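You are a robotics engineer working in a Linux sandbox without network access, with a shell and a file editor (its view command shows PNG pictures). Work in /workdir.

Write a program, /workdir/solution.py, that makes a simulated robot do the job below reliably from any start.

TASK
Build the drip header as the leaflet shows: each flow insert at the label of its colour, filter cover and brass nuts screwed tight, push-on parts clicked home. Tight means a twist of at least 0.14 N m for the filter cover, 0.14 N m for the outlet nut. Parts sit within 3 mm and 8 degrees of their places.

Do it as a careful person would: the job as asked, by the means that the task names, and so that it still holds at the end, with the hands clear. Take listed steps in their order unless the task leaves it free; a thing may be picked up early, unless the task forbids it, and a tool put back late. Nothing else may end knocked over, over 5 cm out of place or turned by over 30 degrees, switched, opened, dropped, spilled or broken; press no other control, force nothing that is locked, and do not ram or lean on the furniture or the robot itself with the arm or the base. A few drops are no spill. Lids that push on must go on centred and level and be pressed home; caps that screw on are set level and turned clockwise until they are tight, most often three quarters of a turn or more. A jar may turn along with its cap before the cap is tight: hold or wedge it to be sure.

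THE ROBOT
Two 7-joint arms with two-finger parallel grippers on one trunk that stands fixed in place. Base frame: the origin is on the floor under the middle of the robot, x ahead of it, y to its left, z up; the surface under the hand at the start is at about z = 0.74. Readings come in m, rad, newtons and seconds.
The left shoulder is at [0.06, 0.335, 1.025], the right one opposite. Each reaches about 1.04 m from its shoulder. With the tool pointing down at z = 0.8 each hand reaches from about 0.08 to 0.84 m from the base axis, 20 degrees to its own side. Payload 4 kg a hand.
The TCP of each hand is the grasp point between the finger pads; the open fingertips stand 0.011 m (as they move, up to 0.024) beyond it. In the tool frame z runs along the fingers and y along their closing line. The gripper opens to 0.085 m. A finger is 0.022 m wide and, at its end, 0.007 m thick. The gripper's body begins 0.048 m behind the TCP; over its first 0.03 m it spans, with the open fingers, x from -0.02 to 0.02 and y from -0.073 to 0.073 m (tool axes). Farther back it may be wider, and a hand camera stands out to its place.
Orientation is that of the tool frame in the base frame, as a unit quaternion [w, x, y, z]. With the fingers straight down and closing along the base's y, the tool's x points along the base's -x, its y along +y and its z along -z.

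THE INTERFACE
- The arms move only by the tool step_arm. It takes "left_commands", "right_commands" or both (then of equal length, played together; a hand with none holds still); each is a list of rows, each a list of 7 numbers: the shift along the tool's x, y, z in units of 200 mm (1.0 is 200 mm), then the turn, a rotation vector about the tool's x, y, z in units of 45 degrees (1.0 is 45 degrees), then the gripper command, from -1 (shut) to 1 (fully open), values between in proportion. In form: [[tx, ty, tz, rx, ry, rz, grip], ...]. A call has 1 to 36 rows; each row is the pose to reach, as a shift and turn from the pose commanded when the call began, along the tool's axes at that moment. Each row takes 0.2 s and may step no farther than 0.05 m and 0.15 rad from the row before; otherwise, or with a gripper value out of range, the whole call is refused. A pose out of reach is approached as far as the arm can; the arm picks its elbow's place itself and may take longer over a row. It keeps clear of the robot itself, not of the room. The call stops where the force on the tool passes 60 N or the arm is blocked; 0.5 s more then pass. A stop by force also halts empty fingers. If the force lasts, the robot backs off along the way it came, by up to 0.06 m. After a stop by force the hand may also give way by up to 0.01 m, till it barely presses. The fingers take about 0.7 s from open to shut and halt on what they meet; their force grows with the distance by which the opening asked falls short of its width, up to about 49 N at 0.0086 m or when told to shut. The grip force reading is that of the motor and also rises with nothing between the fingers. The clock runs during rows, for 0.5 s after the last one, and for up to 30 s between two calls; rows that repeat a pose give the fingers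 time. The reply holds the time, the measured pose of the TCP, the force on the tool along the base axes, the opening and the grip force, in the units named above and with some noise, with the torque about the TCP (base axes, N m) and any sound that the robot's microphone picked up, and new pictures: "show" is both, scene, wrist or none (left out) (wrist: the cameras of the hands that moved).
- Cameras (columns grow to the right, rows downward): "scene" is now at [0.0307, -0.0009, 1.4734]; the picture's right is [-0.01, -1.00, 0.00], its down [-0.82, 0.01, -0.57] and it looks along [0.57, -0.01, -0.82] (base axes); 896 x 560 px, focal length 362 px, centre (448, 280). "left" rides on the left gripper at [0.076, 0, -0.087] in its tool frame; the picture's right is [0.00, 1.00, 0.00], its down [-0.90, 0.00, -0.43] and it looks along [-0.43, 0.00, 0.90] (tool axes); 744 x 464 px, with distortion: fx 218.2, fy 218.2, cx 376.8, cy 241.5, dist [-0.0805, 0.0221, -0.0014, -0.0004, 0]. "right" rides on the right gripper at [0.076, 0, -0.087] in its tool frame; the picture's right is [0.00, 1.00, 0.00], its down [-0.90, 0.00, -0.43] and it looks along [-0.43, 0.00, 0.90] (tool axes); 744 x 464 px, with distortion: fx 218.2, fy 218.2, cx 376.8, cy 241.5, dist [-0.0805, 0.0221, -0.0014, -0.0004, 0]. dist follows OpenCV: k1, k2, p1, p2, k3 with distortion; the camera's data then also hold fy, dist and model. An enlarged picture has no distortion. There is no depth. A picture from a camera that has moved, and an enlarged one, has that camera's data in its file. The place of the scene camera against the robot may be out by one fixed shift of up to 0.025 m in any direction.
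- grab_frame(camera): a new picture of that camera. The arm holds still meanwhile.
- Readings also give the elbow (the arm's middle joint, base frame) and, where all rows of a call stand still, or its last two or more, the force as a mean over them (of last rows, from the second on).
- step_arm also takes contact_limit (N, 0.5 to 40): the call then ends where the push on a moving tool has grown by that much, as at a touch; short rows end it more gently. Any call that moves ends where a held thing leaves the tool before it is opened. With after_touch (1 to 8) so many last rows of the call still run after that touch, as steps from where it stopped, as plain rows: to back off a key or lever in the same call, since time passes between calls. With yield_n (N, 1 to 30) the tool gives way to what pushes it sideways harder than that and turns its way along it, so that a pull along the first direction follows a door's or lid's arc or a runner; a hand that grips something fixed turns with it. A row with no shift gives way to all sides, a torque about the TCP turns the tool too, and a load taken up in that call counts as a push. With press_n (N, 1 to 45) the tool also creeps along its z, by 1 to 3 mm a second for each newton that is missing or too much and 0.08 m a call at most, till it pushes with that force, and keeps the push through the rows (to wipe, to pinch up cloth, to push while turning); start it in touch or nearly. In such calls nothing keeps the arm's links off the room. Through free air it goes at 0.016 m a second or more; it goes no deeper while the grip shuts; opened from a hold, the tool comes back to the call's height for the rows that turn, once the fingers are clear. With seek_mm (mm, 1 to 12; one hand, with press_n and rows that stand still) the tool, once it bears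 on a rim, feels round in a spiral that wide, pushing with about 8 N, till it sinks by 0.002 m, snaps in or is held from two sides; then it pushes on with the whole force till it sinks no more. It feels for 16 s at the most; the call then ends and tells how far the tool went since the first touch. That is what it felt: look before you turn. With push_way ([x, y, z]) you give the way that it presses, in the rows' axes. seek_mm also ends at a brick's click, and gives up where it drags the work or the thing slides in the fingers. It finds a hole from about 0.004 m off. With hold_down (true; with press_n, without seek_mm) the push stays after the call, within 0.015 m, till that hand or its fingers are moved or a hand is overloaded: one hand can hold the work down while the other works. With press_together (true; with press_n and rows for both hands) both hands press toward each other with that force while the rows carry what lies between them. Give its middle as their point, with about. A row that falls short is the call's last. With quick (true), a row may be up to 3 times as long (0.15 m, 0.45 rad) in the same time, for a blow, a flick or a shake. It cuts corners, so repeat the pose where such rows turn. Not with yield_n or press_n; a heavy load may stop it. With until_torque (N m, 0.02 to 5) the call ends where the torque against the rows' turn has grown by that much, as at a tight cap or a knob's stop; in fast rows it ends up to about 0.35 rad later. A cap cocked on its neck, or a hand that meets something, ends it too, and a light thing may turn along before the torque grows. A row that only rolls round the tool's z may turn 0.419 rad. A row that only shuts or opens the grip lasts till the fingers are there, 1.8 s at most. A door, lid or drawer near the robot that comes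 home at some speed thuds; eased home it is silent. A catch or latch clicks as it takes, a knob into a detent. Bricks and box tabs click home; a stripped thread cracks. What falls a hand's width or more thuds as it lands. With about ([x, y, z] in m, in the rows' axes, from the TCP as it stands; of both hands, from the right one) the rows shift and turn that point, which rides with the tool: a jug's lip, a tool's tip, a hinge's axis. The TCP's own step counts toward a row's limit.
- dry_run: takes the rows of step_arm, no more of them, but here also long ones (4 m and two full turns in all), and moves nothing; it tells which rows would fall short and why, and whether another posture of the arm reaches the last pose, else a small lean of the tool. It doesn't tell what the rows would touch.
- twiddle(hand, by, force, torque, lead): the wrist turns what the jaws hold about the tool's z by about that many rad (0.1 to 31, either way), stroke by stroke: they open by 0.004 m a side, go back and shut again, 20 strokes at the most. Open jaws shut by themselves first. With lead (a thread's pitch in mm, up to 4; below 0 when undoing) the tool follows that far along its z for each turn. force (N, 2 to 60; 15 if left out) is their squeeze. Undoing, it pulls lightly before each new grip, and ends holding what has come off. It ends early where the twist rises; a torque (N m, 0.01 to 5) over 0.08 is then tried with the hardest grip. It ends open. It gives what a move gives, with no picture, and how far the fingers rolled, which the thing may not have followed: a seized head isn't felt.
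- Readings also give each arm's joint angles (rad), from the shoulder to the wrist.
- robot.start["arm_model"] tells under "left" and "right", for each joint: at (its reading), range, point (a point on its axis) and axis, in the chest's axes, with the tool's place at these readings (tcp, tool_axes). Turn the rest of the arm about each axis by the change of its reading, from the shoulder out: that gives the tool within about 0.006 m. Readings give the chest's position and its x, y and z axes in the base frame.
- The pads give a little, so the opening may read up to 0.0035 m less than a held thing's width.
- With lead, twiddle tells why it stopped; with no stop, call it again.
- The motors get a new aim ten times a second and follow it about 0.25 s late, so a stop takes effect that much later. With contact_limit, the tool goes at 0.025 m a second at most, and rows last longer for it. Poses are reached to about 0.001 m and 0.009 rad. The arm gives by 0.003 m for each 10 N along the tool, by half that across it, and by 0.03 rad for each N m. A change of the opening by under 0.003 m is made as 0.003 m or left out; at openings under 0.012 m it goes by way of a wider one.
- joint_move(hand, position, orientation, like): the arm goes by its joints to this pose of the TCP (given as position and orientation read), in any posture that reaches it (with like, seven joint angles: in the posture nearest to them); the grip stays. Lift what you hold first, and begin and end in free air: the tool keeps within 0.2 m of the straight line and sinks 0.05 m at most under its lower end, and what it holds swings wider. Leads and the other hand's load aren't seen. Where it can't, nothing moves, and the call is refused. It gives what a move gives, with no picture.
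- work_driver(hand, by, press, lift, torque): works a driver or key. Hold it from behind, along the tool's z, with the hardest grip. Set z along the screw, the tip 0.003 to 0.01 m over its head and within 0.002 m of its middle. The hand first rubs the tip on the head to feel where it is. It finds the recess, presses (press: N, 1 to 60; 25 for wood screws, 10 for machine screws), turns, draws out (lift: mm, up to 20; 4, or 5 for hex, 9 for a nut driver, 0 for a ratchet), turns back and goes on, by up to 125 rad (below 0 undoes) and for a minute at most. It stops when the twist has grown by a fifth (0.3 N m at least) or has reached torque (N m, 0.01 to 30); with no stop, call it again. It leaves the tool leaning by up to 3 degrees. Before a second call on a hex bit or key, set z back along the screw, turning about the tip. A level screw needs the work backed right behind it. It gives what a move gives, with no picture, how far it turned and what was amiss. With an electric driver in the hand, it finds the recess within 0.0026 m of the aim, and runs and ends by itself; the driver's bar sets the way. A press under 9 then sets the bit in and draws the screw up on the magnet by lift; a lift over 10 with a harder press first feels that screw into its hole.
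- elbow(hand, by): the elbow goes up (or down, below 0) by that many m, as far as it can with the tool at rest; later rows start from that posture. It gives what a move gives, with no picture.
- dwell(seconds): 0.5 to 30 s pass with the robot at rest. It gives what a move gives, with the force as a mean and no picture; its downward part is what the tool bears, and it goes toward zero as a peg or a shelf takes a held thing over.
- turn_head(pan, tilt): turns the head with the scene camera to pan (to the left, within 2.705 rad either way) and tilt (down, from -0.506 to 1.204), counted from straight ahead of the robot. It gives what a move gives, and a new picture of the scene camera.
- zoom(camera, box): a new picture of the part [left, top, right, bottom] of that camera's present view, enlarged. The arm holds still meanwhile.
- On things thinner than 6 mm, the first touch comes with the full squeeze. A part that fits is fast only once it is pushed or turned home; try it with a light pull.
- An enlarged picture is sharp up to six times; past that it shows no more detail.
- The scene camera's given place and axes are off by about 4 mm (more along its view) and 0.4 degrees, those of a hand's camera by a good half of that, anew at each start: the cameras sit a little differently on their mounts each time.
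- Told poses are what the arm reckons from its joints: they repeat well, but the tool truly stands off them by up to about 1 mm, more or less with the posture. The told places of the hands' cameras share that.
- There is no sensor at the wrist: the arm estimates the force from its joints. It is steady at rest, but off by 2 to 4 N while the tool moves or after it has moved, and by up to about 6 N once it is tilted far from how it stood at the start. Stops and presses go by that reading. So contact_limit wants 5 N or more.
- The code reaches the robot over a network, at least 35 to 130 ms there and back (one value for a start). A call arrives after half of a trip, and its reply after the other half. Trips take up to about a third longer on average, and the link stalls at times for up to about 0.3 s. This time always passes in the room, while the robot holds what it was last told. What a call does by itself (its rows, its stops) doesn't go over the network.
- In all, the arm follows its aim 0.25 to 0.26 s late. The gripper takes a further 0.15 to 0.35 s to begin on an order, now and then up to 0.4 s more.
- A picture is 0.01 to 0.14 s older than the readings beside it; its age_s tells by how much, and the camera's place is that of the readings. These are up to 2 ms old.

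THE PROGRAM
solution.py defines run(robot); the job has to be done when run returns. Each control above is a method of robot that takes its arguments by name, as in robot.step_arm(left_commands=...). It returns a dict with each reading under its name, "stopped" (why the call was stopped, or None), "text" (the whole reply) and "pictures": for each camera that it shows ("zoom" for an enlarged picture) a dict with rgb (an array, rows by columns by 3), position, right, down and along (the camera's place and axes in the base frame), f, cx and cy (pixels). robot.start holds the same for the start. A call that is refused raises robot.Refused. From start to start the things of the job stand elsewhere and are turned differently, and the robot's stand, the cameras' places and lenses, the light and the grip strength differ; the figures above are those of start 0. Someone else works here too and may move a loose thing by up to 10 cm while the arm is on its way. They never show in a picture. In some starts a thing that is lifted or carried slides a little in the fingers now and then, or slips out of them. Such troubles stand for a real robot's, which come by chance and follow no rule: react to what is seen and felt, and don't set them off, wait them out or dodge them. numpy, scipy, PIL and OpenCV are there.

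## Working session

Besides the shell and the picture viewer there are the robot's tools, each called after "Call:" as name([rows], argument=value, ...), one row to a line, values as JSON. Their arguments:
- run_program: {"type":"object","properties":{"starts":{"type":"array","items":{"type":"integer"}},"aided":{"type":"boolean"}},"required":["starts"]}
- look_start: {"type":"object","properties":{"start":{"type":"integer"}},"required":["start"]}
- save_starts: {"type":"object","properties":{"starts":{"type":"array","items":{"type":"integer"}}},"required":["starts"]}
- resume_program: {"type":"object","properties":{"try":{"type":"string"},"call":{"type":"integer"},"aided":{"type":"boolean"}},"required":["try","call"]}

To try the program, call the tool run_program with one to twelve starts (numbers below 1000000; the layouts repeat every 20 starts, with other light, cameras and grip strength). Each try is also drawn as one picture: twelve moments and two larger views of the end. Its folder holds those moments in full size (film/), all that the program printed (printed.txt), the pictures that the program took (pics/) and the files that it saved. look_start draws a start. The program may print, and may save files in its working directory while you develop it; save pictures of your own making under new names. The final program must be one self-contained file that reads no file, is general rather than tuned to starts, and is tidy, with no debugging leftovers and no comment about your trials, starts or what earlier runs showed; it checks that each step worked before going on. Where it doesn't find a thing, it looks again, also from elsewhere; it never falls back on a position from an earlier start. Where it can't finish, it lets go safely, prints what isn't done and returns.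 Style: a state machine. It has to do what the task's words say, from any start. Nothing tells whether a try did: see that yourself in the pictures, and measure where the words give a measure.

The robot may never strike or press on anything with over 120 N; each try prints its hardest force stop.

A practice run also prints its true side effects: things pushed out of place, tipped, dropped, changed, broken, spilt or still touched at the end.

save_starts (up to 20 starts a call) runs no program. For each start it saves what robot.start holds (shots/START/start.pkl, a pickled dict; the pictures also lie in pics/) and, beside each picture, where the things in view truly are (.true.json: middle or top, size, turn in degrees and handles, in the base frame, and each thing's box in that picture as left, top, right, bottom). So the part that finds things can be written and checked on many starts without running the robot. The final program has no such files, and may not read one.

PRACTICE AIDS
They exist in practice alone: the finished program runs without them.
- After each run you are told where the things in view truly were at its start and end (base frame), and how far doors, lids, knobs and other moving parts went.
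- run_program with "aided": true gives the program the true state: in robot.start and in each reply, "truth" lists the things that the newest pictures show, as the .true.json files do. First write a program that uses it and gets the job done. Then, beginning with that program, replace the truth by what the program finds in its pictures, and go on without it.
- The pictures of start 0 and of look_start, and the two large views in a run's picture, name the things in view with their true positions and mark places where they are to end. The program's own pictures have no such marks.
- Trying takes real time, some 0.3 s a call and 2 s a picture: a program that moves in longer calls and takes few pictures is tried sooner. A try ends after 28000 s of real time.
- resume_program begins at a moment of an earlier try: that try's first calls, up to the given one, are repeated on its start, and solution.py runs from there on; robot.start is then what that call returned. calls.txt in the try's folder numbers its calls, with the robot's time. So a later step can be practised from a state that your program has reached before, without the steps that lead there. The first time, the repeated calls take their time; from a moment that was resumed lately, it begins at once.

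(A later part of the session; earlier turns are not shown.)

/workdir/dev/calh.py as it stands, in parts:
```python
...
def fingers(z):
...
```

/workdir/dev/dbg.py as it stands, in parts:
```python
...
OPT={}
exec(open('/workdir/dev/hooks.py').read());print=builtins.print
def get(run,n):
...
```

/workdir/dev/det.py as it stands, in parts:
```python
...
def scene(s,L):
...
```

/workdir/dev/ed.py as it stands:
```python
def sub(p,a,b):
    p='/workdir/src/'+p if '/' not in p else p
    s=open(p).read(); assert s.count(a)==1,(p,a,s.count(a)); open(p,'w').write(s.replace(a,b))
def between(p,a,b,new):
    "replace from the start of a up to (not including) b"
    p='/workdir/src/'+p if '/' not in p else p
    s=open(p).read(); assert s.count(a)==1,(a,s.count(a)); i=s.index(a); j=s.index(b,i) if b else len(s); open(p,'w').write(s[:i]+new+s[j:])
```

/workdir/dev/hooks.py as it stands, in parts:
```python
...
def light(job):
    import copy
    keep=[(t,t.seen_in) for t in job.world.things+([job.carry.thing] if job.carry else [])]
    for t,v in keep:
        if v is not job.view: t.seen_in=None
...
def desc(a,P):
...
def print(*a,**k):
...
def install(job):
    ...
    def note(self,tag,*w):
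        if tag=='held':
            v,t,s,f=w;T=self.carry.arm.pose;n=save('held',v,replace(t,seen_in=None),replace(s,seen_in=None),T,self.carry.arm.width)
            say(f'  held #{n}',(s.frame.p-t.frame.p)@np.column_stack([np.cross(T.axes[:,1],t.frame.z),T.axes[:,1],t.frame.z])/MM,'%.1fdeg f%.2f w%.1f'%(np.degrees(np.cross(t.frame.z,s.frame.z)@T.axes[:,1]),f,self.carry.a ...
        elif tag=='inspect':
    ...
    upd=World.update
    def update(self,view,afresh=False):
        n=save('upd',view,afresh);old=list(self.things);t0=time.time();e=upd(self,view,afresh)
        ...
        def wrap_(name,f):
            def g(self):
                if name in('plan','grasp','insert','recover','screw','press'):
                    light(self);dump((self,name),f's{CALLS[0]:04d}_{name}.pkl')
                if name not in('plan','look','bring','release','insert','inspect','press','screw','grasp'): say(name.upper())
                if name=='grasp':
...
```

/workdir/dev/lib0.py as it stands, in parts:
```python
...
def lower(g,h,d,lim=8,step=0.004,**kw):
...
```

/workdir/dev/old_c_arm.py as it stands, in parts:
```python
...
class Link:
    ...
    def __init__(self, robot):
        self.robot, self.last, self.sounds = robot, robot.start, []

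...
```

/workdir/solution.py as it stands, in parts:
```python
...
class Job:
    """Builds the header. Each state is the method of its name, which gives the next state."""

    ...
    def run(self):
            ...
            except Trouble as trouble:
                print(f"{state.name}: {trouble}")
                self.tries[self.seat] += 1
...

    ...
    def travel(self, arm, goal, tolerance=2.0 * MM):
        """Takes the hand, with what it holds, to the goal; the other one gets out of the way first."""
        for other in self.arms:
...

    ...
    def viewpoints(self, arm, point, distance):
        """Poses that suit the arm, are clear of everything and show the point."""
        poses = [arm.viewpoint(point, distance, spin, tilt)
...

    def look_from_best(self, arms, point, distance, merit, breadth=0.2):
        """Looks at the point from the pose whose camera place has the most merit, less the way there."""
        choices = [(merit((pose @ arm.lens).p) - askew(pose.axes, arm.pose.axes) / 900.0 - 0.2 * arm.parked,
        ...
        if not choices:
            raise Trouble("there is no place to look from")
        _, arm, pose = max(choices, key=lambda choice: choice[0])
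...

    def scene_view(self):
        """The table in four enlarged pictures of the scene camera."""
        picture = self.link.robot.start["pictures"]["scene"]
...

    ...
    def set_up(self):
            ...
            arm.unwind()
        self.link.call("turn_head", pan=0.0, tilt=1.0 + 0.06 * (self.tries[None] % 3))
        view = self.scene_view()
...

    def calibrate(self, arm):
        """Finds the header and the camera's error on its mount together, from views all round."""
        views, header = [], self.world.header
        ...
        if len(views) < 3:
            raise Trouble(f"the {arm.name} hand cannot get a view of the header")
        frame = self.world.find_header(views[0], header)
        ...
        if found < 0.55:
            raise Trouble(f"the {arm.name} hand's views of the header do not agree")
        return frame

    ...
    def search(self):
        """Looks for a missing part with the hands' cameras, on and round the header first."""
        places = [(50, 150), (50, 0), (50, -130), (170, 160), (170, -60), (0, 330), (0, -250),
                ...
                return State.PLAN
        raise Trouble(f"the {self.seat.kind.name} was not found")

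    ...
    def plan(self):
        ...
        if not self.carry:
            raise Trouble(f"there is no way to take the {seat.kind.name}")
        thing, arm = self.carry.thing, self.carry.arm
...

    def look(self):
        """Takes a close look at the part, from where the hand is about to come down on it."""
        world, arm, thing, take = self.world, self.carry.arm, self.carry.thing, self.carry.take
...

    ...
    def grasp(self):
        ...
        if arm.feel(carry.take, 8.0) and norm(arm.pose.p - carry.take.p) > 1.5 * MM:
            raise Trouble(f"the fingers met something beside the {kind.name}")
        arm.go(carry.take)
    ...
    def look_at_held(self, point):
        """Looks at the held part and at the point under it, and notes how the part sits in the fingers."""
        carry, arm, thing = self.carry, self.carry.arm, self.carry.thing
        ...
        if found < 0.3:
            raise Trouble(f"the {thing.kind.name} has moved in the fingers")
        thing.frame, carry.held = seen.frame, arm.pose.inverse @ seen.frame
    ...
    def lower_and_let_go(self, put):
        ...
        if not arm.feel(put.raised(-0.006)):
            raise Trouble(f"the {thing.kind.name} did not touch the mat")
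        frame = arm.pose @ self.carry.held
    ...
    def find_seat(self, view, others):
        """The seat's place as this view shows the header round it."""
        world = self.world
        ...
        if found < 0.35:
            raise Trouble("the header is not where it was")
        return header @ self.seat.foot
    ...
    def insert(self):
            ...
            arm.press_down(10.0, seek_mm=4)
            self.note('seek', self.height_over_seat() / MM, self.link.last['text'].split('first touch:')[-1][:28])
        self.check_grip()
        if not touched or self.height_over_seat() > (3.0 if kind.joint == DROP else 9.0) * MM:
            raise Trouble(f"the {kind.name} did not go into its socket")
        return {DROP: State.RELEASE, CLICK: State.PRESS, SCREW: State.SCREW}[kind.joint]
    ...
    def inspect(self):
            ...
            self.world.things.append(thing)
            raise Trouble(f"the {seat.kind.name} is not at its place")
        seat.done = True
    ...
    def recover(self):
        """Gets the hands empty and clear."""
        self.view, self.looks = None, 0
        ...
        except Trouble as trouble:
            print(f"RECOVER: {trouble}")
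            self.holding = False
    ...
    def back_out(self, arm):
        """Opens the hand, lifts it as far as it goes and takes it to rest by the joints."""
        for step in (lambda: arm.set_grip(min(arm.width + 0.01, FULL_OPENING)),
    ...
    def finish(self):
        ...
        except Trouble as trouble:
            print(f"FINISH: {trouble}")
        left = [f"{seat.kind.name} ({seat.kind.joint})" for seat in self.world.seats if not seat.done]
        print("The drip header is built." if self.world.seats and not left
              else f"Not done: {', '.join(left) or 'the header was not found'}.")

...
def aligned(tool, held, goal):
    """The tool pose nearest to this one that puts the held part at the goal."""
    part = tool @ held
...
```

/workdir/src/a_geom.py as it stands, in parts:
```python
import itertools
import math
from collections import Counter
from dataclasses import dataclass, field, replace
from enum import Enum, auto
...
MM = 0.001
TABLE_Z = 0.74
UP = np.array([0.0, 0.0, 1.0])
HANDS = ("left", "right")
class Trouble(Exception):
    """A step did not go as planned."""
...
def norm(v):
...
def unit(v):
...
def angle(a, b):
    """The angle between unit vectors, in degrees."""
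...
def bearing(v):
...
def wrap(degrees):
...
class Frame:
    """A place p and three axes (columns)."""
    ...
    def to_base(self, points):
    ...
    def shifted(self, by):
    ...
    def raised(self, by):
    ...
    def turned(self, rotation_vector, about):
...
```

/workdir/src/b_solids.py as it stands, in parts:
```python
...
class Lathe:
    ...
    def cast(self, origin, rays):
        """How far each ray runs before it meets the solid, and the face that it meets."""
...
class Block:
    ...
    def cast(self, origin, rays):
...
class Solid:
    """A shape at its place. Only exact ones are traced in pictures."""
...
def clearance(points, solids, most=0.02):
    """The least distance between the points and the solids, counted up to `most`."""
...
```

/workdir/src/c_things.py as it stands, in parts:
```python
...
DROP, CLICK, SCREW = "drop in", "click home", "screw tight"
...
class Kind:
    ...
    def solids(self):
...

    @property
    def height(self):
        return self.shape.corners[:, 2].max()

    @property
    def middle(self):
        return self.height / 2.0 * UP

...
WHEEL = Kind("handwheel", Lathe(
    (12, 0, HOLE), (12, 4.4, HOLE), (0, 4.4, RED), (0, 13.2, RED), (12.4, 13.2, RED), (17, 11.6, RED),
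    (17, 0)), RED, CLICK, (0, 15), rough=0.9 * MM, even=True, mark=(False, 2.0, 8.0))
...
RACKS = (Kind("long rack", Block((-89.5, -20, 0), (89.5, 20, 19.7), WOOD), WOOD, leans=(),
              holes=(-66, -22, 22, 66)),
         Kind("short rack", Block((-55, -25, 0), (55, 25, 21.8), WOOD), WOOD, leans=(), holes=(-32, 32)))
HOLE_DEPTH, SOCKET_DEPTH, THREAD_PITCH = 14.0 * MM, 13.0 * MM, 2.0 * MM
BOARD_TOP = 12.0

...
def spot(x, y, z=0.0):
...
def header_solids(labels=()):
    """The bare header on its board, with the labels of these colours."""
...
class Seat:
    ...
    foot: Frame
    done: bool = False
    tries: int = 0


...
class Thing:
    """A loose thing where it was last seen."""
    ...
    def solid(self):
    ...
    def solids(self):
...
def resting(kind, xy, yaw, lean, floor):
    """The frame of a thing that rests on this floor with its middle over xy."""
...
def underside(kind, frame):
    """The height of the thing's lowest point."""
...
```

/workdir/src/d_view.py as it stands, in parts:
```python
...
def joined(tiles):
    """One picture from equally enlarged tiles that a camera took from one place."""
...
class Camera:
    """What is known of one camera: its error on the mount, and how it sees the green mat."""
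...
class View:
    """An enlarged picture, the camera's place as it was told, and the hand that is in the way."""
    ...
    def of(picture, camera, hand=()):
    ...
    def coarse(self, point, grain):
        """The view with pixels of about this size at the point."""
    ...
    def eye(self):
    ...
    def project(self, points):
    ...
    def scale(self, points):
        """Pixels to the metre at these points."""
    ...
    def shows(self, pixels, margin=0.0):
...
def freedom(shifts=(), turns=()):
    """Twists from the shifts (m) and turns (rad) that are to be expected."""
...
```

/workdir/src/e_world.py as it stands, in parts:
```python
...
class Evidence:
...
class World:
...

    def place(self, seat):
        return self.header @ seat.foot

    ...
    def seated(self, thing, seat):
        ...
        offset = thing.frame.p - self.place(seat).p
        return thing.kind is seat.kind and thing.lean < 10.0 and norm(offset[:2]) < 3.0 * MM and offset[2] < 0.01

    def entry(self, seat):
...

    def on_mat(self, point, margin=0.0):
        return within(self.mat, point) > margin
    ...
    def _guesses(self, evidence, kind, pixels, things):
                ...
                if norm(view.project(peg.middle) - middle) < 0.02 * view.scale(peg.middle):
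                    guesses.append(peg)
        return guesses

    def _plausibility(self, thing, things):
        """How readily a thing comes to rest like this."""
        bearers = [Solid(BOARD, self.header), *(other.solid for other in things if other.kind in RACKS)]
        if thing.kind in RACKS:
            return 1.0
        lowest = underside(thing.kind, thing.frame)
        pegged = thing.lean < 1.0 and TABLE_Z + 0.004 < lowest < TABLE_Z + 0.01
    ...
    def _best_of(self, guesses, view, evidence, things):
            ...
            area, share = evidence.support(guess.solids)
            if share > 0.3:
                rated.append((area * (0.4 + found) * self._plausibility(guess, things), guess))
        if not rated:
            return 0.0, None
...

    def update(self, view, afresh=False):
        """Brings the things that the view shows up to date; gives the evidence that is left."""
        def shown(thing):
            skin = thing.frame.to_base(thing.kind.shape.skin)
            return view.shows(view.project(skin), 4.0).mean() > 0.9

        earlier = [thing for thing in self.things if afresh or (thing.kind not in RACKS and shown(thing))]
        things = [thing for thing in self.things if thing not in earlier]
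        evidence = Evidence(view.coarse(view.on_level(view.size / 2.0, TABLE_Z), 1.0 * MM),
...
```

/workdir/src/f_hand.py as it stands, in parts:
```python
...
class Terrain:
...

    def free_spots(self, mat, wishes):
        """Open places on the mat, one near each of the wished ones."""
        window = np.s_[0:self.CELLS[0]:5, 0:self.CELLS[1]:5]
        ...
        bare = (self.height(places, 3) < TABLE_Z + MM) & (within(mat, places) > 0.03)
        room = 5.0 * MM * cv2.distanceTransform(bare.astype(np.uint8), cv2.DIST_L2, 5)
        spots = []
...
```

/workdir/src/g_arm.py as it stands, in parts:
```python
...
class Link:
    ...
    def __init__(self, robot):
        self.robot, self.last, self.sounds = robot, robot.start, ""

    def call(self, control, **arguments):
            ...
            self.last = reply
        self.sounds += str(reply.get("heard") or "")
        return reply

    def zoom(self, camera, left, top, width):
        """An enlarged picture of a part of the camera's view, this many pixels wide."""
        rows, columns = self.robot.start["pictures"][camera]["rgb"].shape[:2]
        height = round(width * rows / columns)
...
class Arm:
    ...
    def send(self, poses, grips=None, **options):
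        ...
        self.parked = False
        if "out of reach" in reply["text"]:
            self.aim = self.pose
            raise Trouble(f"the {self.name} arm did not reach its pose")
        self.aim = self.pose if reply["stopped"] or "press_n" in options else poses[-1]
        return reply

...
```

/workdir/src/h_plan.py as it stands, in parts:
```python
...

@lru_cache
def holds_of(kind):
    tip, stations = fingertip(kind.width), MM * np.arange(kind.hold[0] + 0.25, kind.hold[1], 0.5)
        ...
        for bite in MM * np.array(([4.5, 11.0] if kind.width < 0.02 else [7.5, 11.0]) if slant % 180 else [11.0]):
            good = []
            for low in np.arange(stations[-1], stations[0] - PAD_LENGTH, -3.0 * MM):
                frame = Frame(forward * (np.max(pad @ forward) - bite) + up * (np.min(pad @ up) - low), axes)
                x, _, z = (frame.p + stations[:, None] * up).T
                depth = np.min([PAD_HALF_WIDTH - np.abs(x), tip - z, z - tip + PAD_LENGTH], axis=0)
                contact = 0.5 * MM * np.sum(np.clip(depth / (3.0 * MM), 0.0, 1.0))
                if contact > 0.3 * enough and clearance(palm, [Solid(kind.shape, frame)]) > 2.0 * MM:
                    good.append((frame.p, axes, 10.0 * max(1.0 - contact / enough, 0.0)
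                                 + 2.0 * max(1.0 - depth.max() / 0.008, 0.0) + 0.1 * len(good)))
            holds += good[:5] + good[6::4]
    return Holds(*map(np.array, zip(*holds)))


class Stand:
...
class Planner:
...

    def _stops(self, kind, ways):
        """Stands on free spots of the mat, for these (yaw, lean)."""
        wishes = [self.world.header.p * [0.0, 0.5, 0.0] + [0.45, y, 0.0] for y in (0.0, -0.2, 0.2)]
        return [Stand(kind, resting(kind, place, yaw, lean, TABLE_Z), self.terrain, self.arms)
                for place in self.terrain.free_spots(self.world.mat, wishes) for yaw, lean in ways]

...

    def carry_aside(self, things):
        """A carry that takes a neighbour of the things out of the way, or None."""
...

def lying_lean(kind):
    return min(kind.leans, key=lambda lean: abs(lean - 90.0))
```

View /workdir/dev/o.png

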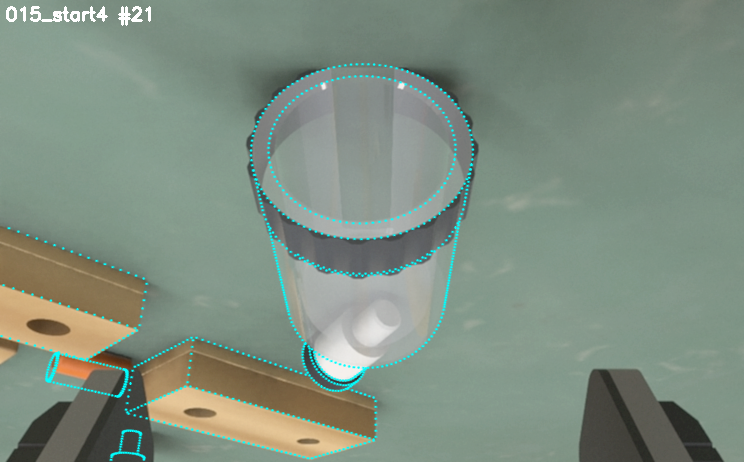

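```bash
cd /workdir/dev && export OMP_NUM_THREADS=1 OPENBLAS_NUM_THREADS=1; python3 - <<'E'
from ed import *
# ---- things
sub('c_things.py','''HOLE_DEPTH, SOCKET_DEPTH, THREAD_PITCH = 14.0 * MM, 13.0 * MM, 2.0 * MM
''','''HOLE_DEPTH, SOCKET_DEPTH = 14.0 * MM, 13.0 * MM
THREAD_PITCH, THREAD_TURNS = 2.0 * MM, 3.0
''')
sub('c_things.py','''    done: bool = False
    tries: int = 0
''','''    done: bool = False
    clicked: bool = False
''')
# ---- world
sub('e_world.py','''        def shown(thing):
            skin = thing.frame.to_base(thing.kind.shape.skin)
            return view.shows(view.project(skin), 4.0).mean() > 0.9

        earlier = [thing for thing in self.things if afresh or (thing.kind not in RACKS and shown(thing))]
''','''        earlier = [thing for thing in self.things if afresh or self._well_shown(thing, view)]
''')
sub('e_world.py','''    def update(self, view, afresh=False):''','''    def _well_shown(self, thing, view):
        """Whether a part is near the camera, and in the picture, and mostly not hidden."""
        if thing.kind in RACKS or norm(thing.middle - view.eye.p) > 0.26:
            return False
        skin = thing.frame.to_base(thing.kind.shape.skin)
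        runs = skin - view.eye.p
        free = cast([*self.solids(without=thing), *view.hand], view.eye.p, unit(runs))[0]
        return (view.shows(view.project(skin), 4.0).mean() > 0.9
                and np.mean(free > norm(runs) - 3.0 * MM) > 0.4)

    def update(self, view, afresh=False):''')
sub('e_world.py','''                    guesses.append(peg)
        return guesses
''','''                    guesses.append(peg)
        if self.seat and self.seat.kind is kind:
            for rise in (0.0, THREAD_PITCH * THREAD_TURNS)[:1 + (kind.joint == SCREW)]:
                placed = Thing(kind, self.place(self.seat).raised(rise))
                if norm(view.project(placed.middle) - middle) < kind.height * view.scale(placed.middle):
                    guesses.append(placed)
        return guesses
''')
sub('e_world.py','''    def place(self, seat):
''','''    @property
    def seat(self):
        """The seat whose turn it is."""
        return next((seat for seat in self.seats if not seat.done), None)

    def place(self, seat):
''')
sub('e_world.py','''        if thing.kind in RACKS:
            return 1.0
        lowest''','''        if thing.kind in RACKS or (self.seat and self.seated(thing, self.seat)):
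            return 1.0
        lowest''')
sub('e_world.py','''        return thing.kind is seat.kind and thing.lean < 10.0 and norm(offset[:2]) < 3.0 * MM and offset[2] < 0.01
''','''        return (thing.kind is seat.kind and thing.lean < 10.0
                and norm(offset[:2]) < 3.0 * MM and abs(offset[2]) < 0.01)
''')
sub('e_world.py','''            if share > 0.3:
                rated.append((area * (0.4 + found) * self._plausibility(guess, things), guess))
''','''            if share > 0.3:
                rated.append((area * (0.4 + found) * self._plausibility(guess, things), guess))
''')
# ---- holds
between('h_plan.py','''            good = []
''','''    return Holds(''','''            good = []
            for low in np.arange(stations[-1], stations[0] - PAD_LENGTH, -2.5 * MM):
                frame = Frame(forward * (np.max(pad @ forward) - bite) + up * (np.min(pad @ up) - low), axes)
                x, _, z = (frame.p + stations[:, None] * up).T
                depth = np.min([PAD_HALF_WIDTH - np.abs(x), tip - z, z - tip + PAD_LENGTH], axis=0)
                contact = 0.5 * MM * np.sum(np.clip(depth / (3.0 * MM), 0.0, 1.0))
                if contact > 0.3 * enough and clearance(palm, [Solid(kind.shape, frame)]) > 2.0 * MM:
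                    good.append((frame.p, axes, 10.0 * max(1.0 - contact / enough, 0.0)
                                 + 2.0 * max(1.0 - depth.max() / 0.008, 0.0)))
            if abs(slant) > 90:
                good.reverse()
            holds += [(p, axes, cost + 0.08 * k) for k, (p, _, cost) in enumerate(good) if k < 6 or k % 4 == 3]
''')
between('h_plan.py','''    def carry_aside(''','''def lying_lean''','''    def carry_aside(self, seat, things):
        """A carry that takes away a part which keeps the hand from the things, or None."""
        def distance(other):
            return min(norm(other.middle - thing.middle) for thing in things)

        near = sorted((other for other in self.world.things
                       if other.kind.joint and other not in things and distance(other) < 0.12), key=distance)
        cleared = copy.copy(self.world)
        cleared.things = [other for other in self.world.things if other not in near]
        if not near or not Planner(cleared, self.arms).carry_for(seat, things):
            return None
        for other in near:
            ways = [(0, 0)] + [(yaw, lying_lean(other.kind)) for yaw in (135, 225) if other.lean > 30.0]
            stops = self._stops(other.kind, ways, [thing.middle for thing in things])
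            carry = self._best([(other, self._source(other))], [(stop, 0.0) for stop in stops])[1]
            if carry:
                return carry
        return None


''')
sub('h_plan.py','''    def _stops(self, kind, ways):
        """Stands on free spots of the mat, for these (yaw, lean)."""''','''    def _stops(self, kind, ways, shunned=()):
        """Stands on free spots of the mat, for these (yaw, lean)."""''')
sub('h_plan.py','free_spots(self.world.mat, wishes)','free_spots(self.world.mat, wishes, shunned)')
sub('f_hand.py','''    def free_spots(self, mat, wishes):
        """Open places on the mat, one near each of the wished ones."""''','''    def free_spots(self, mat, wishes, shunned):
        """Open places on the mat, one near each of the wished ones and far from the shunned."""''')
sub('f_hand.py','''        room = 5.0 * MM''','''        for point in shunned:
            bare &= norm(places - point) > 0.09
        room = 5.0 * MM''')
sub('a_geom.py','import itertools\n','import copy\nimport itertools\n')
# ---- arm
sub('g_arm.py','self.robot, self.last, self.sounds = robot, robot.start, ""','self.robot, self.last, self.sounds = robot, robot.start, []')
sub('g_arm.py','''        self.sounds += str(reply.get("heard") or "")
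''','''        self.sounds += re.findall("snap|click|pop", str(reply.get("heard")))
''')
sub('a_geom.py','import math\n','import math\nimport re\n')
sub('g_arm.py','''        if "out of reach" in reply["text"]:
            self.aim = self.pose
            raise Trouble(f"the {self.name} arm did not reach its pose")
        self.aim = self.pose if reply["stopped"] or "press_n" in options else poses[-1]
''','''        short = "out of reach" in reply["text"]
        self.aim = self.pose if short or reply["stopped"] or "press_n" in options else poses[-1]
        if short:
            raise Trouble(f"the {self.name} arm did not reach its pose")
        if "left the tool" in str(reply["stopped"]):
            raise Trouble(f"the part slipped out of the {self.name} hand")
''')
E
cat > /workdir/src/i_job.py <<'E'


# ---------------------------------------------------------------- the job

TRIES_PER_SEAT, STEPS_PER_SEAT = 8, 160
TIGHT_TWIST = 0.6       # well above the twist that is asked for, since the reading is rough


class State(Enum):
    SET_UP = auto()
    SURVEY = auto()
    SEARCH = auto()
    PLAN = auto()
    LOOK = auto()
    GRASP = auto()
    BRING = auto()
    SET_DOWN = auto()
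    INSERT = auto()
    SCREW = auto()
    RELEASE = auto()
    PRESS = auto()
    INSPECT = auto()
    RECOVER = auto()
    REVIEW = auto()
    FINISH = auto()


class Job:
    """Builds the header. Each state is the method of its name, which gives the next state."""

    def __init__(self, robot):
        self.link = Link(robot)
        self.arms = [Arm(self.link, name) for name in HANDS]
        self.world, self.scene = World(), Camera()
        self.thing = None           # the part that is being worked on
        self.carry = None           # how it is to be carried
        self.holding = False
        self.view = None            # the close look that a hand has just taken
        self.looks = 0              # close looks since the last grasp
        self.popped = False         # something was heard to come off
        self.tries, self.steps = Counter(), Counter()

    def run(self):
        state = State.SET_UP
        while state:
            self.steps[self.seat] += 1
            if self.steps[self.seat] > STEPS_PER_SEAT and state is State.PLAN:
                state = State.FINISH
            try:
                state = getattr(self, state.name.lower())()
            except Trouble as trouble:
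                print(f"{state.name}: {trouble}")
                self.tries[self.seat] += 1
                state = State.RECOVER
            self.listen()

    @property
    def seat(self):
        return self.world.seat

    def listen(self):
        """Notes from the sounds whether the part whose turn it is has clicked home."""
        while self.link.sounds:
            sound = self.link.sounds.pop(0)
            self.popped |= sound == "pop"
            if self.seat:
                self.seat.clicked = sound != "pop"

    # ------------------------------------------------------------ getting about

    def terrain(self):
        return Terrain(self.world.solids())

    def travel(self, arm, goal, tolerance=2.0 * MM):
        """Takes the hand, with what it holds, to the goal; the other one gets out of the way first."""
        for other in self.arms:
            if other is not arm:
                self.park(other)
        points = hand_points(max(arm.width, arm.grip), 0.0)
        if self.holding:
            points = np.vstack([points, self.carry.held.to_base(self.thing.kind.shape.skin)])
        arm.travel(goal, self.terrain(), points, tolerance)

    def park(self, arm):
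        if not arm.parked:
            arm.travel(arm.rest_pose, self.terrain(), hand_points(arm.width), 0.02)
            arm.parked = True

    def viewpoints(self, arm, point, distance):
        """Poses that suit the arm, are clear of everything and show the point."""
        poses = [arm.viewpoint(point, distance, spin, tilt)
                 for spin in range(45, 316, 15) for tilt in range(-30, 51, 10)]
        rooms = self.terrain().room(poses, hand_points(max(arm.width, arm.grip), 0.0), 15)
        return [pose for pose, room in zip(poses, rooms) if room > 0.015 and arm.most_strain([pose]) < 0.97]

    def look_from_best(self, arms, point, distance, merit, breadth=0.2):
        """Looks at the point from the pose whose camera place has the most merit, less the way there."""
        choices = [(merit((pose @ arm.lens).p) - askew(pose.axes, arm.pose.axes) / 900.0 - 0.2 * arm.parked,
                    arm, pose) for arm in arms for pose in self.viewpoints(arm, point, distance)]
        if not choices:
            raise Trouble("there is no place to look from")
        _, arm, pose = max(choices, key=lambda choice: choice[0])
        self.travel(arm, pose)
        return arm.look(point, breadth)

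    def scene_view(self):
        """The table in four enlarged pictures of the scene camera."""
        picture = self.link.robot.start["pictures"]["scene"]
        rows, columns = picture["rgb"].shape[:2]
        width = min(8 * round(0.094 * picture["f"]), columns // 16 * 8)
        height = width * rows // columns
        return View.of(joined([self.link.zoom("scene", columns // 2 - across_by, rows // 2 - up_by, width)
                               for across_by in (width, 0) for up_by in (height, 0)]), self.scene)

    # ------------------------------------------------------------ getting to know the table

    def set_up(self):
        world = self.world
        for arm in self.arms:
            arm.unwind()
        self.link.call("turn_head", pan=0.0, tilt=1.0 + 0.06 * (self.tries[None] % 3))
        view = self.scene_view()
        seen = world.find_header(view)
        world.header = seen.raised(TABLE_Z - seen.p[2])
        self.scene.mount = self.scene.mount.shifted((world.header.p - seen.p) @ view.told.axes)
        world.find_surroundings(view)
        for arm in self.arms:
            found = self.calibrate(arm)
            if arm is self.arms[0]:
                found_level = found.raised(TABLE_Z - found.p[2])
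                self.scene.mount = self.scene.mount.shifted((found_level.p - world.header.p) @ view.told.axes)
                world.header = found_level
            arm.offset = arm.offset + found.p - world.header.p
            arm.aim = arm.pose
        fit(world.body(), world.header, freedom(), [view], span=4.0 * MM, spacing=3.0 * MM,
            mount=freedom(0.01 * np.eye(3), 0.007 * np.eye(3)))
        world.find_surroundings(view)
        world.read_labels(view)
        return State.SURVEY

    def calibrate(self, arm):
        """Finds the header and the camera's error on its mount together, from views all round."""
        views, header = [], self.world.header
        for spin, tilt in ((180, 30), (120, 10), (60, 0), (55, -25), (240, 10), (300, 0), (305, -25)):
            choices = [(point, arm.viewpoint(point, 0.2, spin, tilt + more)) for back in (0.0, 0.04, 0.08)
                       for more in (0, 10) for point in [header.to_base(np.array([-back, 0.05 * arm.side, 0.012]))]]
            for point, pose in choices:
                if arm.most_strain([pose]) < 1.0 and pose.p[2] > TABLE_Z + 0.11:
                    self.travel(arm, pose)
                    views.append(arm.look(point, 0.38))
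                    break
        if len(views) < 3:
            raise Trouble(f"the {arm.name} hand cannot get a view of the header")
        frame = self.world.find_header(views[0], header)
        frame = frame.raised(TABLE_Z - frame.p[2])
        for span in MM * np.array([8.0, 2.0]):
            frame, found = fit(self.world.body(), frame, freedom(np.diag([0.01, 0.01, 0.003]), [0.03 * UP]), views,
                               span=span, spacing=3.0 * MM, mount=freedom(0.003 * np.eye(3), 0.005 * np.eye(3)))
        if found < 0.55:
            raise Trouble(f"the {arm.name} hand's views of the header do not agree")
        return frame

    def survey(self):
        for arm in self.arms:
            self.park(arm)
        self.view = None
        self.world.update(self.scene_view(), afresh=True)
        return State.PLAN

    def search(self):
        """Looks for a missing part with the hands' cameras, on and round the header first."""
        places = [(50, 150), (50, 0), (50, -130), (170, 160), (170, -60), (0, 330), (0, -250),
                  *((x, y) for x in (-130, -280) for y in (0, 200, -200, 400))]
        for x, y in places:
            point = (self.world.header @ spot(x, y, 20)).p
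            if any(self.viewpoints(arm, point, 0.28) for arm in self.arms):
                self.world.update(self.look_from_best(self.arms, point, 0.28,
                                                      lambda eye: 3.0 * unit(eye - point)[2], 0.4))
            if self.world.loose(self.seat.kind):
                return State.PLAN
        raise Trouble(f"the {self.seat.kind.name} was not found")

    # ------------------------------------------------------------ taking a part

    def plan(self):
        """Chooses the part, the hand and the next move for the seat whose turn it is."""
        seat = self.seat
        if not seat:
            return State.REVIEW
        things = self.world.loose(seat.kind)
        if not things:
            return State.SEARCH
        seated = [thing for thing in things if self.world.seated(thing, seat)]
        if seated and seat.kind.joint != SCREW and not self.start_over():
            self.thing = seated[0]
            return State.PRESS if seat.kind.joint == CLICK else State.INSPECT
        planner, things = Planner(self.world, self.arms), seated or things
        self.carry = planner.carry_for(seat, things)
        if not self.carry and self.looks < len(things):
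            self.thing = things[self.looks]
            return State.LOOK
        self.carry = self.carry or planner.carry_aside(seat, things)
        if not self.carry:
            raise Trouble(f"there is no way to take the {seat.kind.name}")
        self.thing, arm = self.carry.thing, self.carry.arm
        seen = self.view and self.thing.seen_in is self.view and self.view.camera is arm.camera
        near = askew(arm.pose.axes, self.carry.take.axes) < 40.0
        if seen and (self.thing.sure and near or self.looks > 3):
            return State.GRASP
        if self.looks > 7:
            raise Trouble(f"the {self.thing.kind.name} could not be made out")
        return State.LOOK

    def start_over(self):
        """Whether a part that stands on its seat has failed so often that it is taken off again."""
        return self.tries[self.seat] % 3 == 2

    def look(self):
        """Takes a close look at the part, from where the hand is about to come down on it."""
        world, thing, carry = self.world, self.thing, self.carry
        arms = [carry.arm] if carry else self.arms
        self.looks += 1
        for arm in arms:
            arm.grip = min(thing.kind.width + 0.025, FULL_OPENING)
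        pose = None
        if carry and (thing.sure or self.looks == 1) and self.looks % 3:
            pose = carry.take.shifted(0.035 * (UP - carry.take.z))
            room = self.terrain().room([pose], hand_points(carry.arm.grip, 0.0), 15)[0]
            pose = pose.raised(max(0.015 - room, 0.0))
        if pose and carry.arm.most_strain([pose]) < 1.1:
            self.travel(carry.arm, pose)
            self.view = carry.arm.look(thing.middle, 0.19)
        else:
            end = thing.frame.z * (1.0 if self.looks % 2 else -1.0)

            def merit(eye):
                toward = unit(eye - thing.middle)
                return (min(toward[2], 0.7) + 0.3 * toward @ end - 2.0 * abs(abs(toward @ end) - 0.75)
                        - 2.0 * world.hidden(thing, eye))

            self.view = self.look_from_best(arms, thing.middle, 0.18, merit)
        count = len(world.things)
        evidence = world.update(self.view)
        strange = evidence.strange(thing.middle, 0.06) > 100.0 * MM * MM and self.looks == 1
        return State.SURVEY if strange or len(world.things) < count else State.PLAN

    def grasp(self):
        carry, arm, kind = self.carry, self.carry.arm, self.thing.kind
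        closing = carry.take.axes[:, 1]
        back = unit(UP - closing[2] * closing)
        self.view, self.looks = None, 0
        arm.grip = kind.width + 2.0 * FINGER_GAP
        above = carry.take.shifted(0.022 * back)
        height = max(arm.pose.p[2] - above.p[2], 0.0)
        if askew(arm.pose.axes, above.axes) < 40.0 and self.terrain().room(
                between(arm.pose, above.raised(height), 0.01), hand_points(kind.width), 4).min() > 0.005:
            arm.go(above, [above.raised(height)])
        else:
            self.travel(arm, above, 0.3 * MM)
        if arm.feel(carry.take, 8.0) and norm(arm.pose.p - carry.take.p) > 1.5 * MM:
            raise Trouble(f"the fingers met something beside the {kind.name}")
        arm.go(carry.take)
        arm.set_grip(0.0)
        self.check_grip()
        self.holding = True
        self.world.things.remove(self.thing)
        if self.world.seated(self.thing, self.seat) and kind.joint == SCREW and not self.start_over():
            return State.SCREW
        arm.follow(between(arm.aim, carry.take.shifted(0.024 * back), 0.012))
        self.check_grip()
        return State.BRING

    def check_grip(self):
        if not -5.0 * MM < self.carry.arm.width - self.thing.kind.width < 3.0 * MM:
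            raise Trouble(f"the {self.thing.kind.name} is not in the fingers as it should be")

    def bring(self):
        carry = self.carry
        self.travel(carry.arm, carry.put.raised((self.world.entry(carry.seat) if carry.seat else 0.012) + 0.008))
        self.check_grip()
        return State.INSERT if carry.seat else State.SET_DOWN

    def look_at_held(self, point):
        """Looks at the held part and at the point under it, and notes how the part sits in the fingers."""
        carry, arm, thing = self.carry, self.carry.arm, self.thing
        thing.frame = arm.pose @ carry.held
        view, others = arm.look((thing.middle + point) / 2.0, 0.21), self.world.solids()
        closing, up = arm.pose.axes[:, 1], thing.frame.z
        sideways = freedom([2.0 * MM * np.cross(closing, up), 0.5 * MM * closing], [0.05 * closing])
        fits = []
        for span, twists in ((4.0 * MM, sideways), (9.0 * MM, np.vstack([sideways, freedom([5.0 * MM * up])]))):
            seen = replace(thing)
            fits.append((trace_thing(seen, [view], others, span, twists), seen))
        slid = abs((fits[1][1].middle - thing.middle) @ up) > 3.3 * MM and fits[1][0] > fits[0][0] + 0.03
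        found, seen = fits[bool(slid)]
        self.note('held', view, thing, seen, found, slid, fits)
        if found < 0.25:
            raise Trouble(f"the {thing.kind.name} has moved in the fingers")
        thing.frame, carry.held = seen.frame, arm.pose.inverse @ seen.frame
        return view

    def set_down(self):
        carry = self.carry
        goal = carry.put @ carry.held
        self.look_at_held(goal.to_base(self.thing.kind.middle))
        self.lower_and_let_go(aligned(carry.put, carry.held, goal), 0.01)
        return State.PLAN

    def lower_and_let_go(self, put, height):
        """Sets the held part down by feel, from this height."""
        arm, thing = self.carry.arm, self.thing
        arm.go(put.raised(height))
        if not arm.feel(put.raised(-0.016)):
            raise Trouble(f"the {thing.kind.name} did not touch the mat")
        frame = arm.pose @ self.carry.held
        middle = frame.to_base(thing.kind.middle)
        self.note('down', (underside(thing.kind, frame) - TABLE_Z) / MM)
        lean = min(thing.kind.leans, key=lambda lean: abs(lean - angle(frame.z, UP)))
        thing.frame = resting(thing.kind, middle, bearing(frame.z), lean, TABLE_Z)
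        self.let_go()

    def let_go(self):
        """Opens the fingers and lifts them off the part."""
        arm = self.carry.arm
        arm.set_grip(min(max(arm.width, self.thing.kind.width) + 2.0 * FINGER_GAP, FULL_OPENING))
        if self.holding:
            self.world.things.append(self.thing)
        self.holding = False
        arm.follow([*between(arm.aim, arm.aim.raised(0.02), 0.012), *[arm.aim.raised(0.04)] * 2])
        arm.aim = arm.pose

    # ------------------------------------------------------------ fitting a part

    def find_seat(self, view, others):
        """The seat's place as this view shows the header round it."""
        world = self.world
        header, found = fit(world.body(), world.header, freedom(MM * np.diag([2.0, 2.0, 0.3])), [view],
                            [*others, *solids_of(world.things)], near=(world.place(self.seat).p, 0.07))
        self.note('seat', (header.p - world.header.p) / MM, found)
        if found < 0.3:
            raise Trouble("the header is not where it was")
        return header @ self.seat.foot

    def height_over_seat(self):
        """How far the held part is above its place."""
        return (self.carry.arm.pose @ self.carry.held).p[2] - self.world.place(self.seat).p[2]

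    def insert(self):
        """Lines the part up with its seat by eye, and lowers it by feel."""
        carry, arm, kind = self.carry, self.carry.arm, self.seat.kind
        for entry in sorted({self.world.entry(self.seat), SOCKET_DEPTH}, reverse=True):
            arm.go(carry.put.raised(entry + 0.008))
            view = self.look_at_held(self.world.place(self.seat).p)
            carry.put = aligned(carry.put, carry.held, self.find_seat(view, self.thing.solids))
        arm.go(carry.put.raised(SOCKET_DEPTH + 0.004), tolerance=0.15 * MM)
        touched = arm.feel(carry.put.raised(-0.012), 7.0)
        self.note('touch', touched, self.height_over_seat() / MM)
        entered = (9.0 if kind.joint == SCREW else 5.0) * MM
        if self.height_over_seat() > entered:
            arm.press_down(10.0, seek_mm=4)
            self.note('seek', self.height_over_seat() / MM, self.link.last['text'].split('first touch:')[-1][:28])
            arm.ease_off()
        self.check_grip()
        if self.height_over_seat() > entered:
            raise Trouble(f"the {kind.name} did not go into its socket")
        return State.SCREW if kind.joint == SCREW else State.RELEASE

    def screw(self):
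        """Turns the part about its own axis, stroke by stroke, until the twist stops it again and again."""
        carry, arm = self.carry, self.carry.arm
        start, height = arm.pose, max(self.height_over_seat(), 0.0)
        centre, total, stops = (start @ carry.held).p, 0.0, 0

        def poses(first, last, sunk, lead):
            return [start.turned(-math.radians(a) * UP, centre).raised(-sunk - lead * a / 360.0)
                    for a in np.linspace(first, last, int(abs(last - first) / ROW_TURN) + 2)[1:]]

        while True:
            done, stopped, sunk = 0.0, None, min(THREAD_PITCH * total / 360.0, height)
            while not stopped and done < carry.stroke - 5.0:
                stopped = arm.send(poses(done, min(done + 150.0, carry.stroke), sunk + MM, THREAD_PITCH),
                                   until_torque=TIGHT_TWIST)["stopped"]
                done += wrap(bearing(start.axes[:, 1]) - bearing(arm.pose.axes[:, 1]) - done)
                self.note('stroke', total, done, stopped and stopped[:20], arm.reading('torque'), arm.reading('force'), self.height_over_seat() / MM)
            total += done
            stops = 0 if not stopped else stops + 1 if done < 30.0 else 1
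            if stops >= (2 if total > 350.0 * THREAD_TURNS else 4) or total > 360.0 * (THREAD_TURNS + 1.0):
                break
            arm.set_grip(self.thing.kind.width + 2.0 * FINGER_GAP)
            back = poses(done, 0.0, min(THREAD_PITCH * total / 360.0, height), 0.0)
            arm.go(back[-1], back[:-1], 1.3 * MM)
            arm.set_grip(0.0)
            self.check_grip()
        if stopped:
            arm.follow(poses(done, done + 12.0, sunk, 0.0))
            arm.aim = arm.pose
        if self.height_over_seat() > 3.0 * MM and height > 3.0 * MM:
            raise Trouble(f"the {self.seat.kind.name} did not run down its thread")
        return State.RELEASE

    def release(self):
        self.thing.frame = self.world.place(self.seat)
        self.let_go()
        return State.PRESS if self.seat.kind.joint == CLICK else State.INSPECT

    def press(self):
        """Presses the part home from above with the shut fingers."""
        seat, terrain = self.seat, self.terrain()
        top = self.world.place(seat).p + seat.kind.height * UP
        choices = []
        for arm, yaw, tilt in itertools.product(self.arms, SPINS, (0, 10, 20, 30, 40, -10, -20)):
            axes = tool_pose(top, yaw, tilt).axes
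            pose = Frame(top - axes @ [-np.sign(tilt) * PAD_HALF_WIDTH, 0.0, fingertip(0.0)], axes)
            if (arm.most_strain([pose, pose.raised(0.04)]) < 1.0
                    and terrain.room([pose.raised(0.004)], hand_points(0.0, 0.0), 6)[0] > 0.0):
                choices.append((abs(tilt) + askew(axes, arm.pose.axes) / 20.0 + 25.0 * arm.parked, arm, pose))
        if not choices:
            raise Trouble(f"there is no way to press the {seat.kind.name}")
        _, arm, pose = min(choices, key=lambda choice: choice[0])
        arm.grip = 0.0
        self.travel(arm, pose.raised(0.025))
        arm.set_grip(0.0)
        arm.go(pose.raised(0.012))
        if not arm.feel(pose.raised(-0.012), 7.0) or arm.pose.p[2] < pose.p[2] - 0.004:
            raise Trouble(f"the {seat.kind.name} is not on its seat")
        self.note('top', (arm.pose.p - pose.p) / MM, angle(pose.z, -UP))
        for force in (25.0, 36.0, 45.0):
            arm.press_down(force)
            self.note('press', force, (arm.pose.p - pose.p) / MM, self.link.sounds)
            if self.link.sounds:
                break
        arm.ease_off()
        arm.follow([pose.raised(0.015), pose.raised(0.04)])
        arm.aim = arm.pose
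        self.listen()
        if not seat.clicked:
            raise Trouble(f"the {seat.kind.name} did not click")
        return State.INSPECT

    def inspect(self):
        """Checks in a picture, and if need be in a second one, that the part stands at its place."""
        world, seat, thing = self.world, self.seat, self.thing
        for arm in self.arms:
            arm.grip = arm.grip if arm.parked else max(arm.grip, 0.03)
        for slope in (28.0, 45.0):
            def merit(eye):
                return min(angle(unit(eye - thing.middle), UP), slope) / 30.0 - world.hidden(thing, eye)

            view = self.look_from_best(self.arms, thing.middle, 0.17, merit)
            place = self.find_seat(view, [])
            seen = Thing(seat.kind, place)
            found = trace_thing(seen, [view], world.solids(without=thing), 7.0 * MM, freedom([5.0 * MM * UP]))
            self.note('inspect', view, seen, place, found)
            if found > 0.28 and abs(seen.frame.p[2] - place.p[2]) < 2.5 * MM:
                world.things.remove(thing)
                seat.done = True
                return State.PLAN
        raise Trouble(f"the {seat.kind.name} is not at its place")

    # ------------------------------------------------------------ troubles and the end

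    def recover(self):
        """Gets the hands empty and clear."""
        self.view, self.looks = None, 0
        try:
            self.empty_hand()
            for arm in self.arms:
                arm.aim = arm.aim if arm.parked else arm.pose
                self.park(arm)
        except Trouble as trouble:
            print(f"RECOVER: {trouble}")
            self.holding = False
            for arm in self.arms:
                self.back_out(arm)
        if self.tries[self.seat] >= TRIES_PER_SEAT:
            return State.FINISH
        return State.SURVEY if self.world.seats else State.SET_UP

    def empty_hand(self):
        """Leaves a held part on its seat if it is there, or else takes it back to where it was."""
        if not self.carry or self.carry.arm.parked:
            return
        carry, arm, thing = self.carry, self.carry.arm, self.thing
        arm.aim = arm.pose
        if self.holding:
            arm.set_grip(arm.grip)
            self.holding = arm.width > 4.0 * MM
        if self.holding:
            thing.frame = arm.pose @ carry.held
        if not self.holding or self.world.seated(thing, self.seat):
            self.let_go()
        else:
            self.travel(arm, carry.take.raised(0.035))
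            self.lower_and_let_go(carry.take, 0.03)

    def back_out(self, arm):
        """Opens the hand, lifts it as far as it goes and takes it to rest by the joints."""
        for step in (lambda: arm.set_grip(min(arm.width + 0.01, FULL_OPENING)),
                     lambda: arm.follow([arm.pose.raised(0.05)]),
                     lambda: arm.follow([arm.pose.shifted(np.array([-0.05, 0.0, 0.08]))]), arm.unwind):
            try:
                arm.aim = arm.pose
                step()
            except Trouble as trouble:
                print(f"RECOVER: {trouble}")

    def review(self):
        """Looks over the finished header and takes up again any seat that is in doubt."""
        world = self.world
        for arm in self.arms:
            self.park(arm)
        if self.steps[State.REVIEW]:
            return State.FINISH
        self.steps[State.REVIEW] += 1
        view = self.scene_view().coarse(world.header.p, 1.0 * MM)
        doubted = []
        for seat in world.seats:
            if seat.kind.joint != DROP:
                seat.done = False
                share = Evidence(view, world.fixed()).support([Solid(seat.kind.shape, world.place(seat))])[1]
                seat.done = True
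                self.note('review', seat.kind.name, share)
                if share < 0.1 or (self.popped and seat.kind.joint == CLICK):
                    doubted.append(seat)
        for seat in doubted:
            seat.done = False
            world.things.append(Thing(seat.kind, world.place(seat)))
        return State.PLAN

    def finish(self):
        try:
            for arm in self.arms:
                self.park(arm)
        except Trouble as trouble:
            print(f"FINISH: {trouble}")
        left = [f"{seat.kind.name} ({seat.kind.joint})" for seat in self.world.seats if not seat.done]
        print("The drip header is built." if self.world.seats and not left
              else f"Not done: {', '.join(left) or 'the header was not found'}.")

    def note(self, *what):
        pass


def aligned(tool, held, goal):
    """The tool pose nearest to this one that puts the held part at the goal."""
    part = tool @ held
    return tool.turned(np.cross(part.z, goal.z), part.p).shifted(goal.p - part.p)


def run(robot):
    Job(robot).run()
E
python3 - <<'E'
from ed import *
between('e_world.py','''    def _well_shown(self''','''    def update(self''','''    def _well_shown(self, thing, view):
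        """Whether a part is near the camera, in the picture and not much hidden."""
        pixels = view.project(thing.frame.to_base(thing.kind.solids[0].shape.corners))
        return (thing.kind not in RACKS and norm(thing.middle - view.eye.p) < 0.26
                and view.shows(view.project(thing.frame.to_base(thing.kind.shape.skin)), 4.0).mean() > 0.9
                and self.hidden(thing, view.eye.p, view.hand) < 0.65)

'''.replace('''        pixels = view.project(thing.frame.to_base(thing.kind.solids[0].shape.corners))\n''',''))
sub('e_world.py','''    def on_mat(self''','''    def hidden(self, thing, eye, hand=()):
        """The share of a part that other solids hide from an eye."""
        runs = thing.frame.to_base(thing.kind.shape.skin[::3]) - eye
        free = cast([*self.solids(without=thing), *hand], eye, unit(runs))[0]
        return np.mean(free < thing.solid.cast(eye, unit(runs))[0].clip(max=norm(runs)) - MM)

    def on_mat(self''')
p='/workdir/dev/hooks.py'
sub(p,"self.world.things+([job.carry.thing] if job.carry else [])","x") if 0 else None
sub(p,"([job.carry.thing] if job.carry else [])","([job.carry.thing] if job.carry else [])+([job.thing] if job.thing else [])")
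sub(p,"v,t,s,f=w;T=self.carry.arm.pose","v,t,s,f,slid,fits=w;T=self.carry.arm.pose")
sub(p,"f,self.carry.arm.width/MM))","f,self.carry.arm.width/MM),'free dz %.1f f%.2f'%((fits[1][1].middle-t.middle)@t.frame.z/MM,fits[1][0]),'SLID' if slid else '')")
sub(p,"'insert','inspect','press','screw','grasp')","'insert','inspect','press','screw','grasp','set_down')")
sub(p,"if name in('plan','grasp','insert','recover','screw','press'):","if name in('plan','grasp','insert','recover','screw','press','review'):")
E
grep -n "def header_solids" -A3 ../src/c_things.py | head; ./mk.sh; python3 - <<'E'
from dbg import *
job=state('015_start5','0474_plan');W=job.world
t0=time.time();t=W.loose(WHEEL)[0]
for k in range(4):
    c=Planner(W,job.arms).carry_for(job.seat,[t]);a=c.arm
    print(a.name,desc(a,c.take),desc(a,c.put),c.seat is not None,time.time()-t0,len(holds_of(WHEEL).p));t.frame=c.put@c.held
    if c.seat:break
t0=time.time();W.hidden(t,t.middle+[.1,0,.1]);print(time.time()-t0);t0=time.time();W.solids();print(time.time()-t0)
E
```

```text
99:def header_solids(labels=()):
100-    """The bare header on its board, with the labels of these colours."""
101-    def socket(radius, shoulder, neck, top, bore, colour=DARK, inside=HOLE):
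102-        body = [(shoulder, radius, colour), (shoulder, neck, colour)] if neck < radius else []Traceback (most recent call last):
  File "<stdin>", line 5, in <module>
AttributeError: 'NoneType' object has no attribute 'arm'
```

```bash
cd /workdir/dev && export OMP_NUM_THREADS=1 OPENBLAS_NUM_THREADS=1; python3 - <<'E'
from ed import *
sub('c_things.py','def header_solids(labels=()):','@lru_cache\ndef header_solids(labels=()):')
E
python3 - <<'E'
from dbg import *
job=state('015_start5','0474_plan');W=job.world
t=W.loose(WHEEL)[0]
T=Terrain(W.solids(without=t))
S=Stand(WHEEL,t.frame,T,job.arms);print(np.isfinite(S.cost).sum())
H=S.holds;sl=np.degrees(np.arctan2(H.axes[:,0,2],-H.axes[:,2,2])).round()
for s in (145,130,-130):
  for k in np.flatnonzero(sl==s):
    st=np.maximum(job.arms[1].strain(S.p[k],S.axes[k]),job.arms[1].strain(S.p[k]+.04*UP,S.axes[k]))
    r=T.headroom(S.p[k],S.axes[k],hand_points(WHEEL.width),1)
    print(s,H.p[k]*1000,'%.1f'%H.cost[k],'room %.1f'%(r.max()*1000),'strain %.2f'%st.min())
t0=time.time();W.hidden(t,t.middle+[.1,0,.1]);print(time.time()-t0);t0=time.time();W.solids();print(time.time()-t0)
E
```

```text
28
145 [-6.56  0.   17.48] 5.8 room 1.4 strain 0.46
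145 [-7.99  0.   15.43] 3.9 room -1.1 strain 0.46
145 [-9.43  0.   13.38] 2.6 room -3.6 strain 0.46
145 [-10.86   0.    11.33] 2.1 room -6.1 strain 0.46
145 [-12.29   0.     9.29] 3.3 room -8.6 strain 0.46
145 [-13.73  -0.     7.24] 5.2 room -11.1 strain 0.46
145 [-2.26  0.   17.52] 5.5 room 3.9 strain 0.46
145 [-3.69  0.   15.47] 3.4 room 1.4 strain 0.46
145 [-5.13  0.   13.42] 1.5 room -1.1 strain 0.46
145 [-6.56  0.   11.37] 0.3 room -3.6 strain 0.46
145 [-7.99  0.    9.33] 0.4 room -6.1 strain 0.46
145 [-9.43  0.    7.28] 0.5 room -8.6 strain 0.46
145 [-12.3   -0.     3.18] 3.0 room -13.6 strain 0.46
130 [-5.3  0.  19.2] 6.6 room -6.1 strain 0.57
130 [-7.22  0.   17.6 ] 4.7 room -8.6 strain 0.57
130 [-9.13  0.   15.99] 3.1 room -11.1 strain 0.57
130 [-11.05   0.    14.38] 2.6 room -13.6 strain 0.57
130 [-12.96  -0.    12.77] 3.3 room -16.1 strain 0.57
130 [-14.88  -0.    11.17] 5.0 room -18.6 strain 0.57
130 [ 0.78  0.   19.74] 7.4 room -1.1 strain 0.57
130 [-1.14  0.   18.13] 5.1 room -3.6 strain 0.57
130 [-3.05  0.   16.52] 2.9 room -6.1 strain 0.57
130 [-4.97  0.   14.91] 1.0 room -8.6 strain 0.57
130 [-6.88  0.   13.31] 0.4 room -11.1 strain 0.57
130 [-8.8  0.  11.7] 0.5 room -13.6 strain 0.57
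130 [-12.63  -0.     8.49] 2.3 room -18.6 strain 0.57
-130 [ 5.3  0.  19.2] 6.6 room 1.3 strain 1.16
-130 [ 7.22  0.   17.6 ] 4.7 room -1.2 strain 1.16
-130 [ 9.13  0.   15.99] 3.1 room -3.7 strain 1.16
-130 [11.05  0.   14.38] 2.6 room -6.2 strain 1.16
-130 [12.96  0.   12.77] 3.3 room -8.7 strain 1.16
-130 [14.88  0.   11.17] 5.0 room -11.2 strain 1.16
-130 [-0.78  0.   19.74] 7.4 room 6.3 strain 1.15
-130 [ 1.14  0.   18.13] 5.1 room 3.8 strain 1.16
-130 [ 3.05  0.   16.52] 2.9 room 1.3 strain 1.16
-130 [ 4.97  0.   14.91] 1.0 room -1.2 strain 1.16
-130 [ 6.88  0.   13.31] 0.4 room -3.7 strain 1.16
-130 [ 8.8  0.  11.7] 0.5 room -6.2 strain 1.16
-130 [12.63  0.    8.49] 2.3 room -11.2 strain 1.16
0.0015540122985839844
0.0004942417144775391
```

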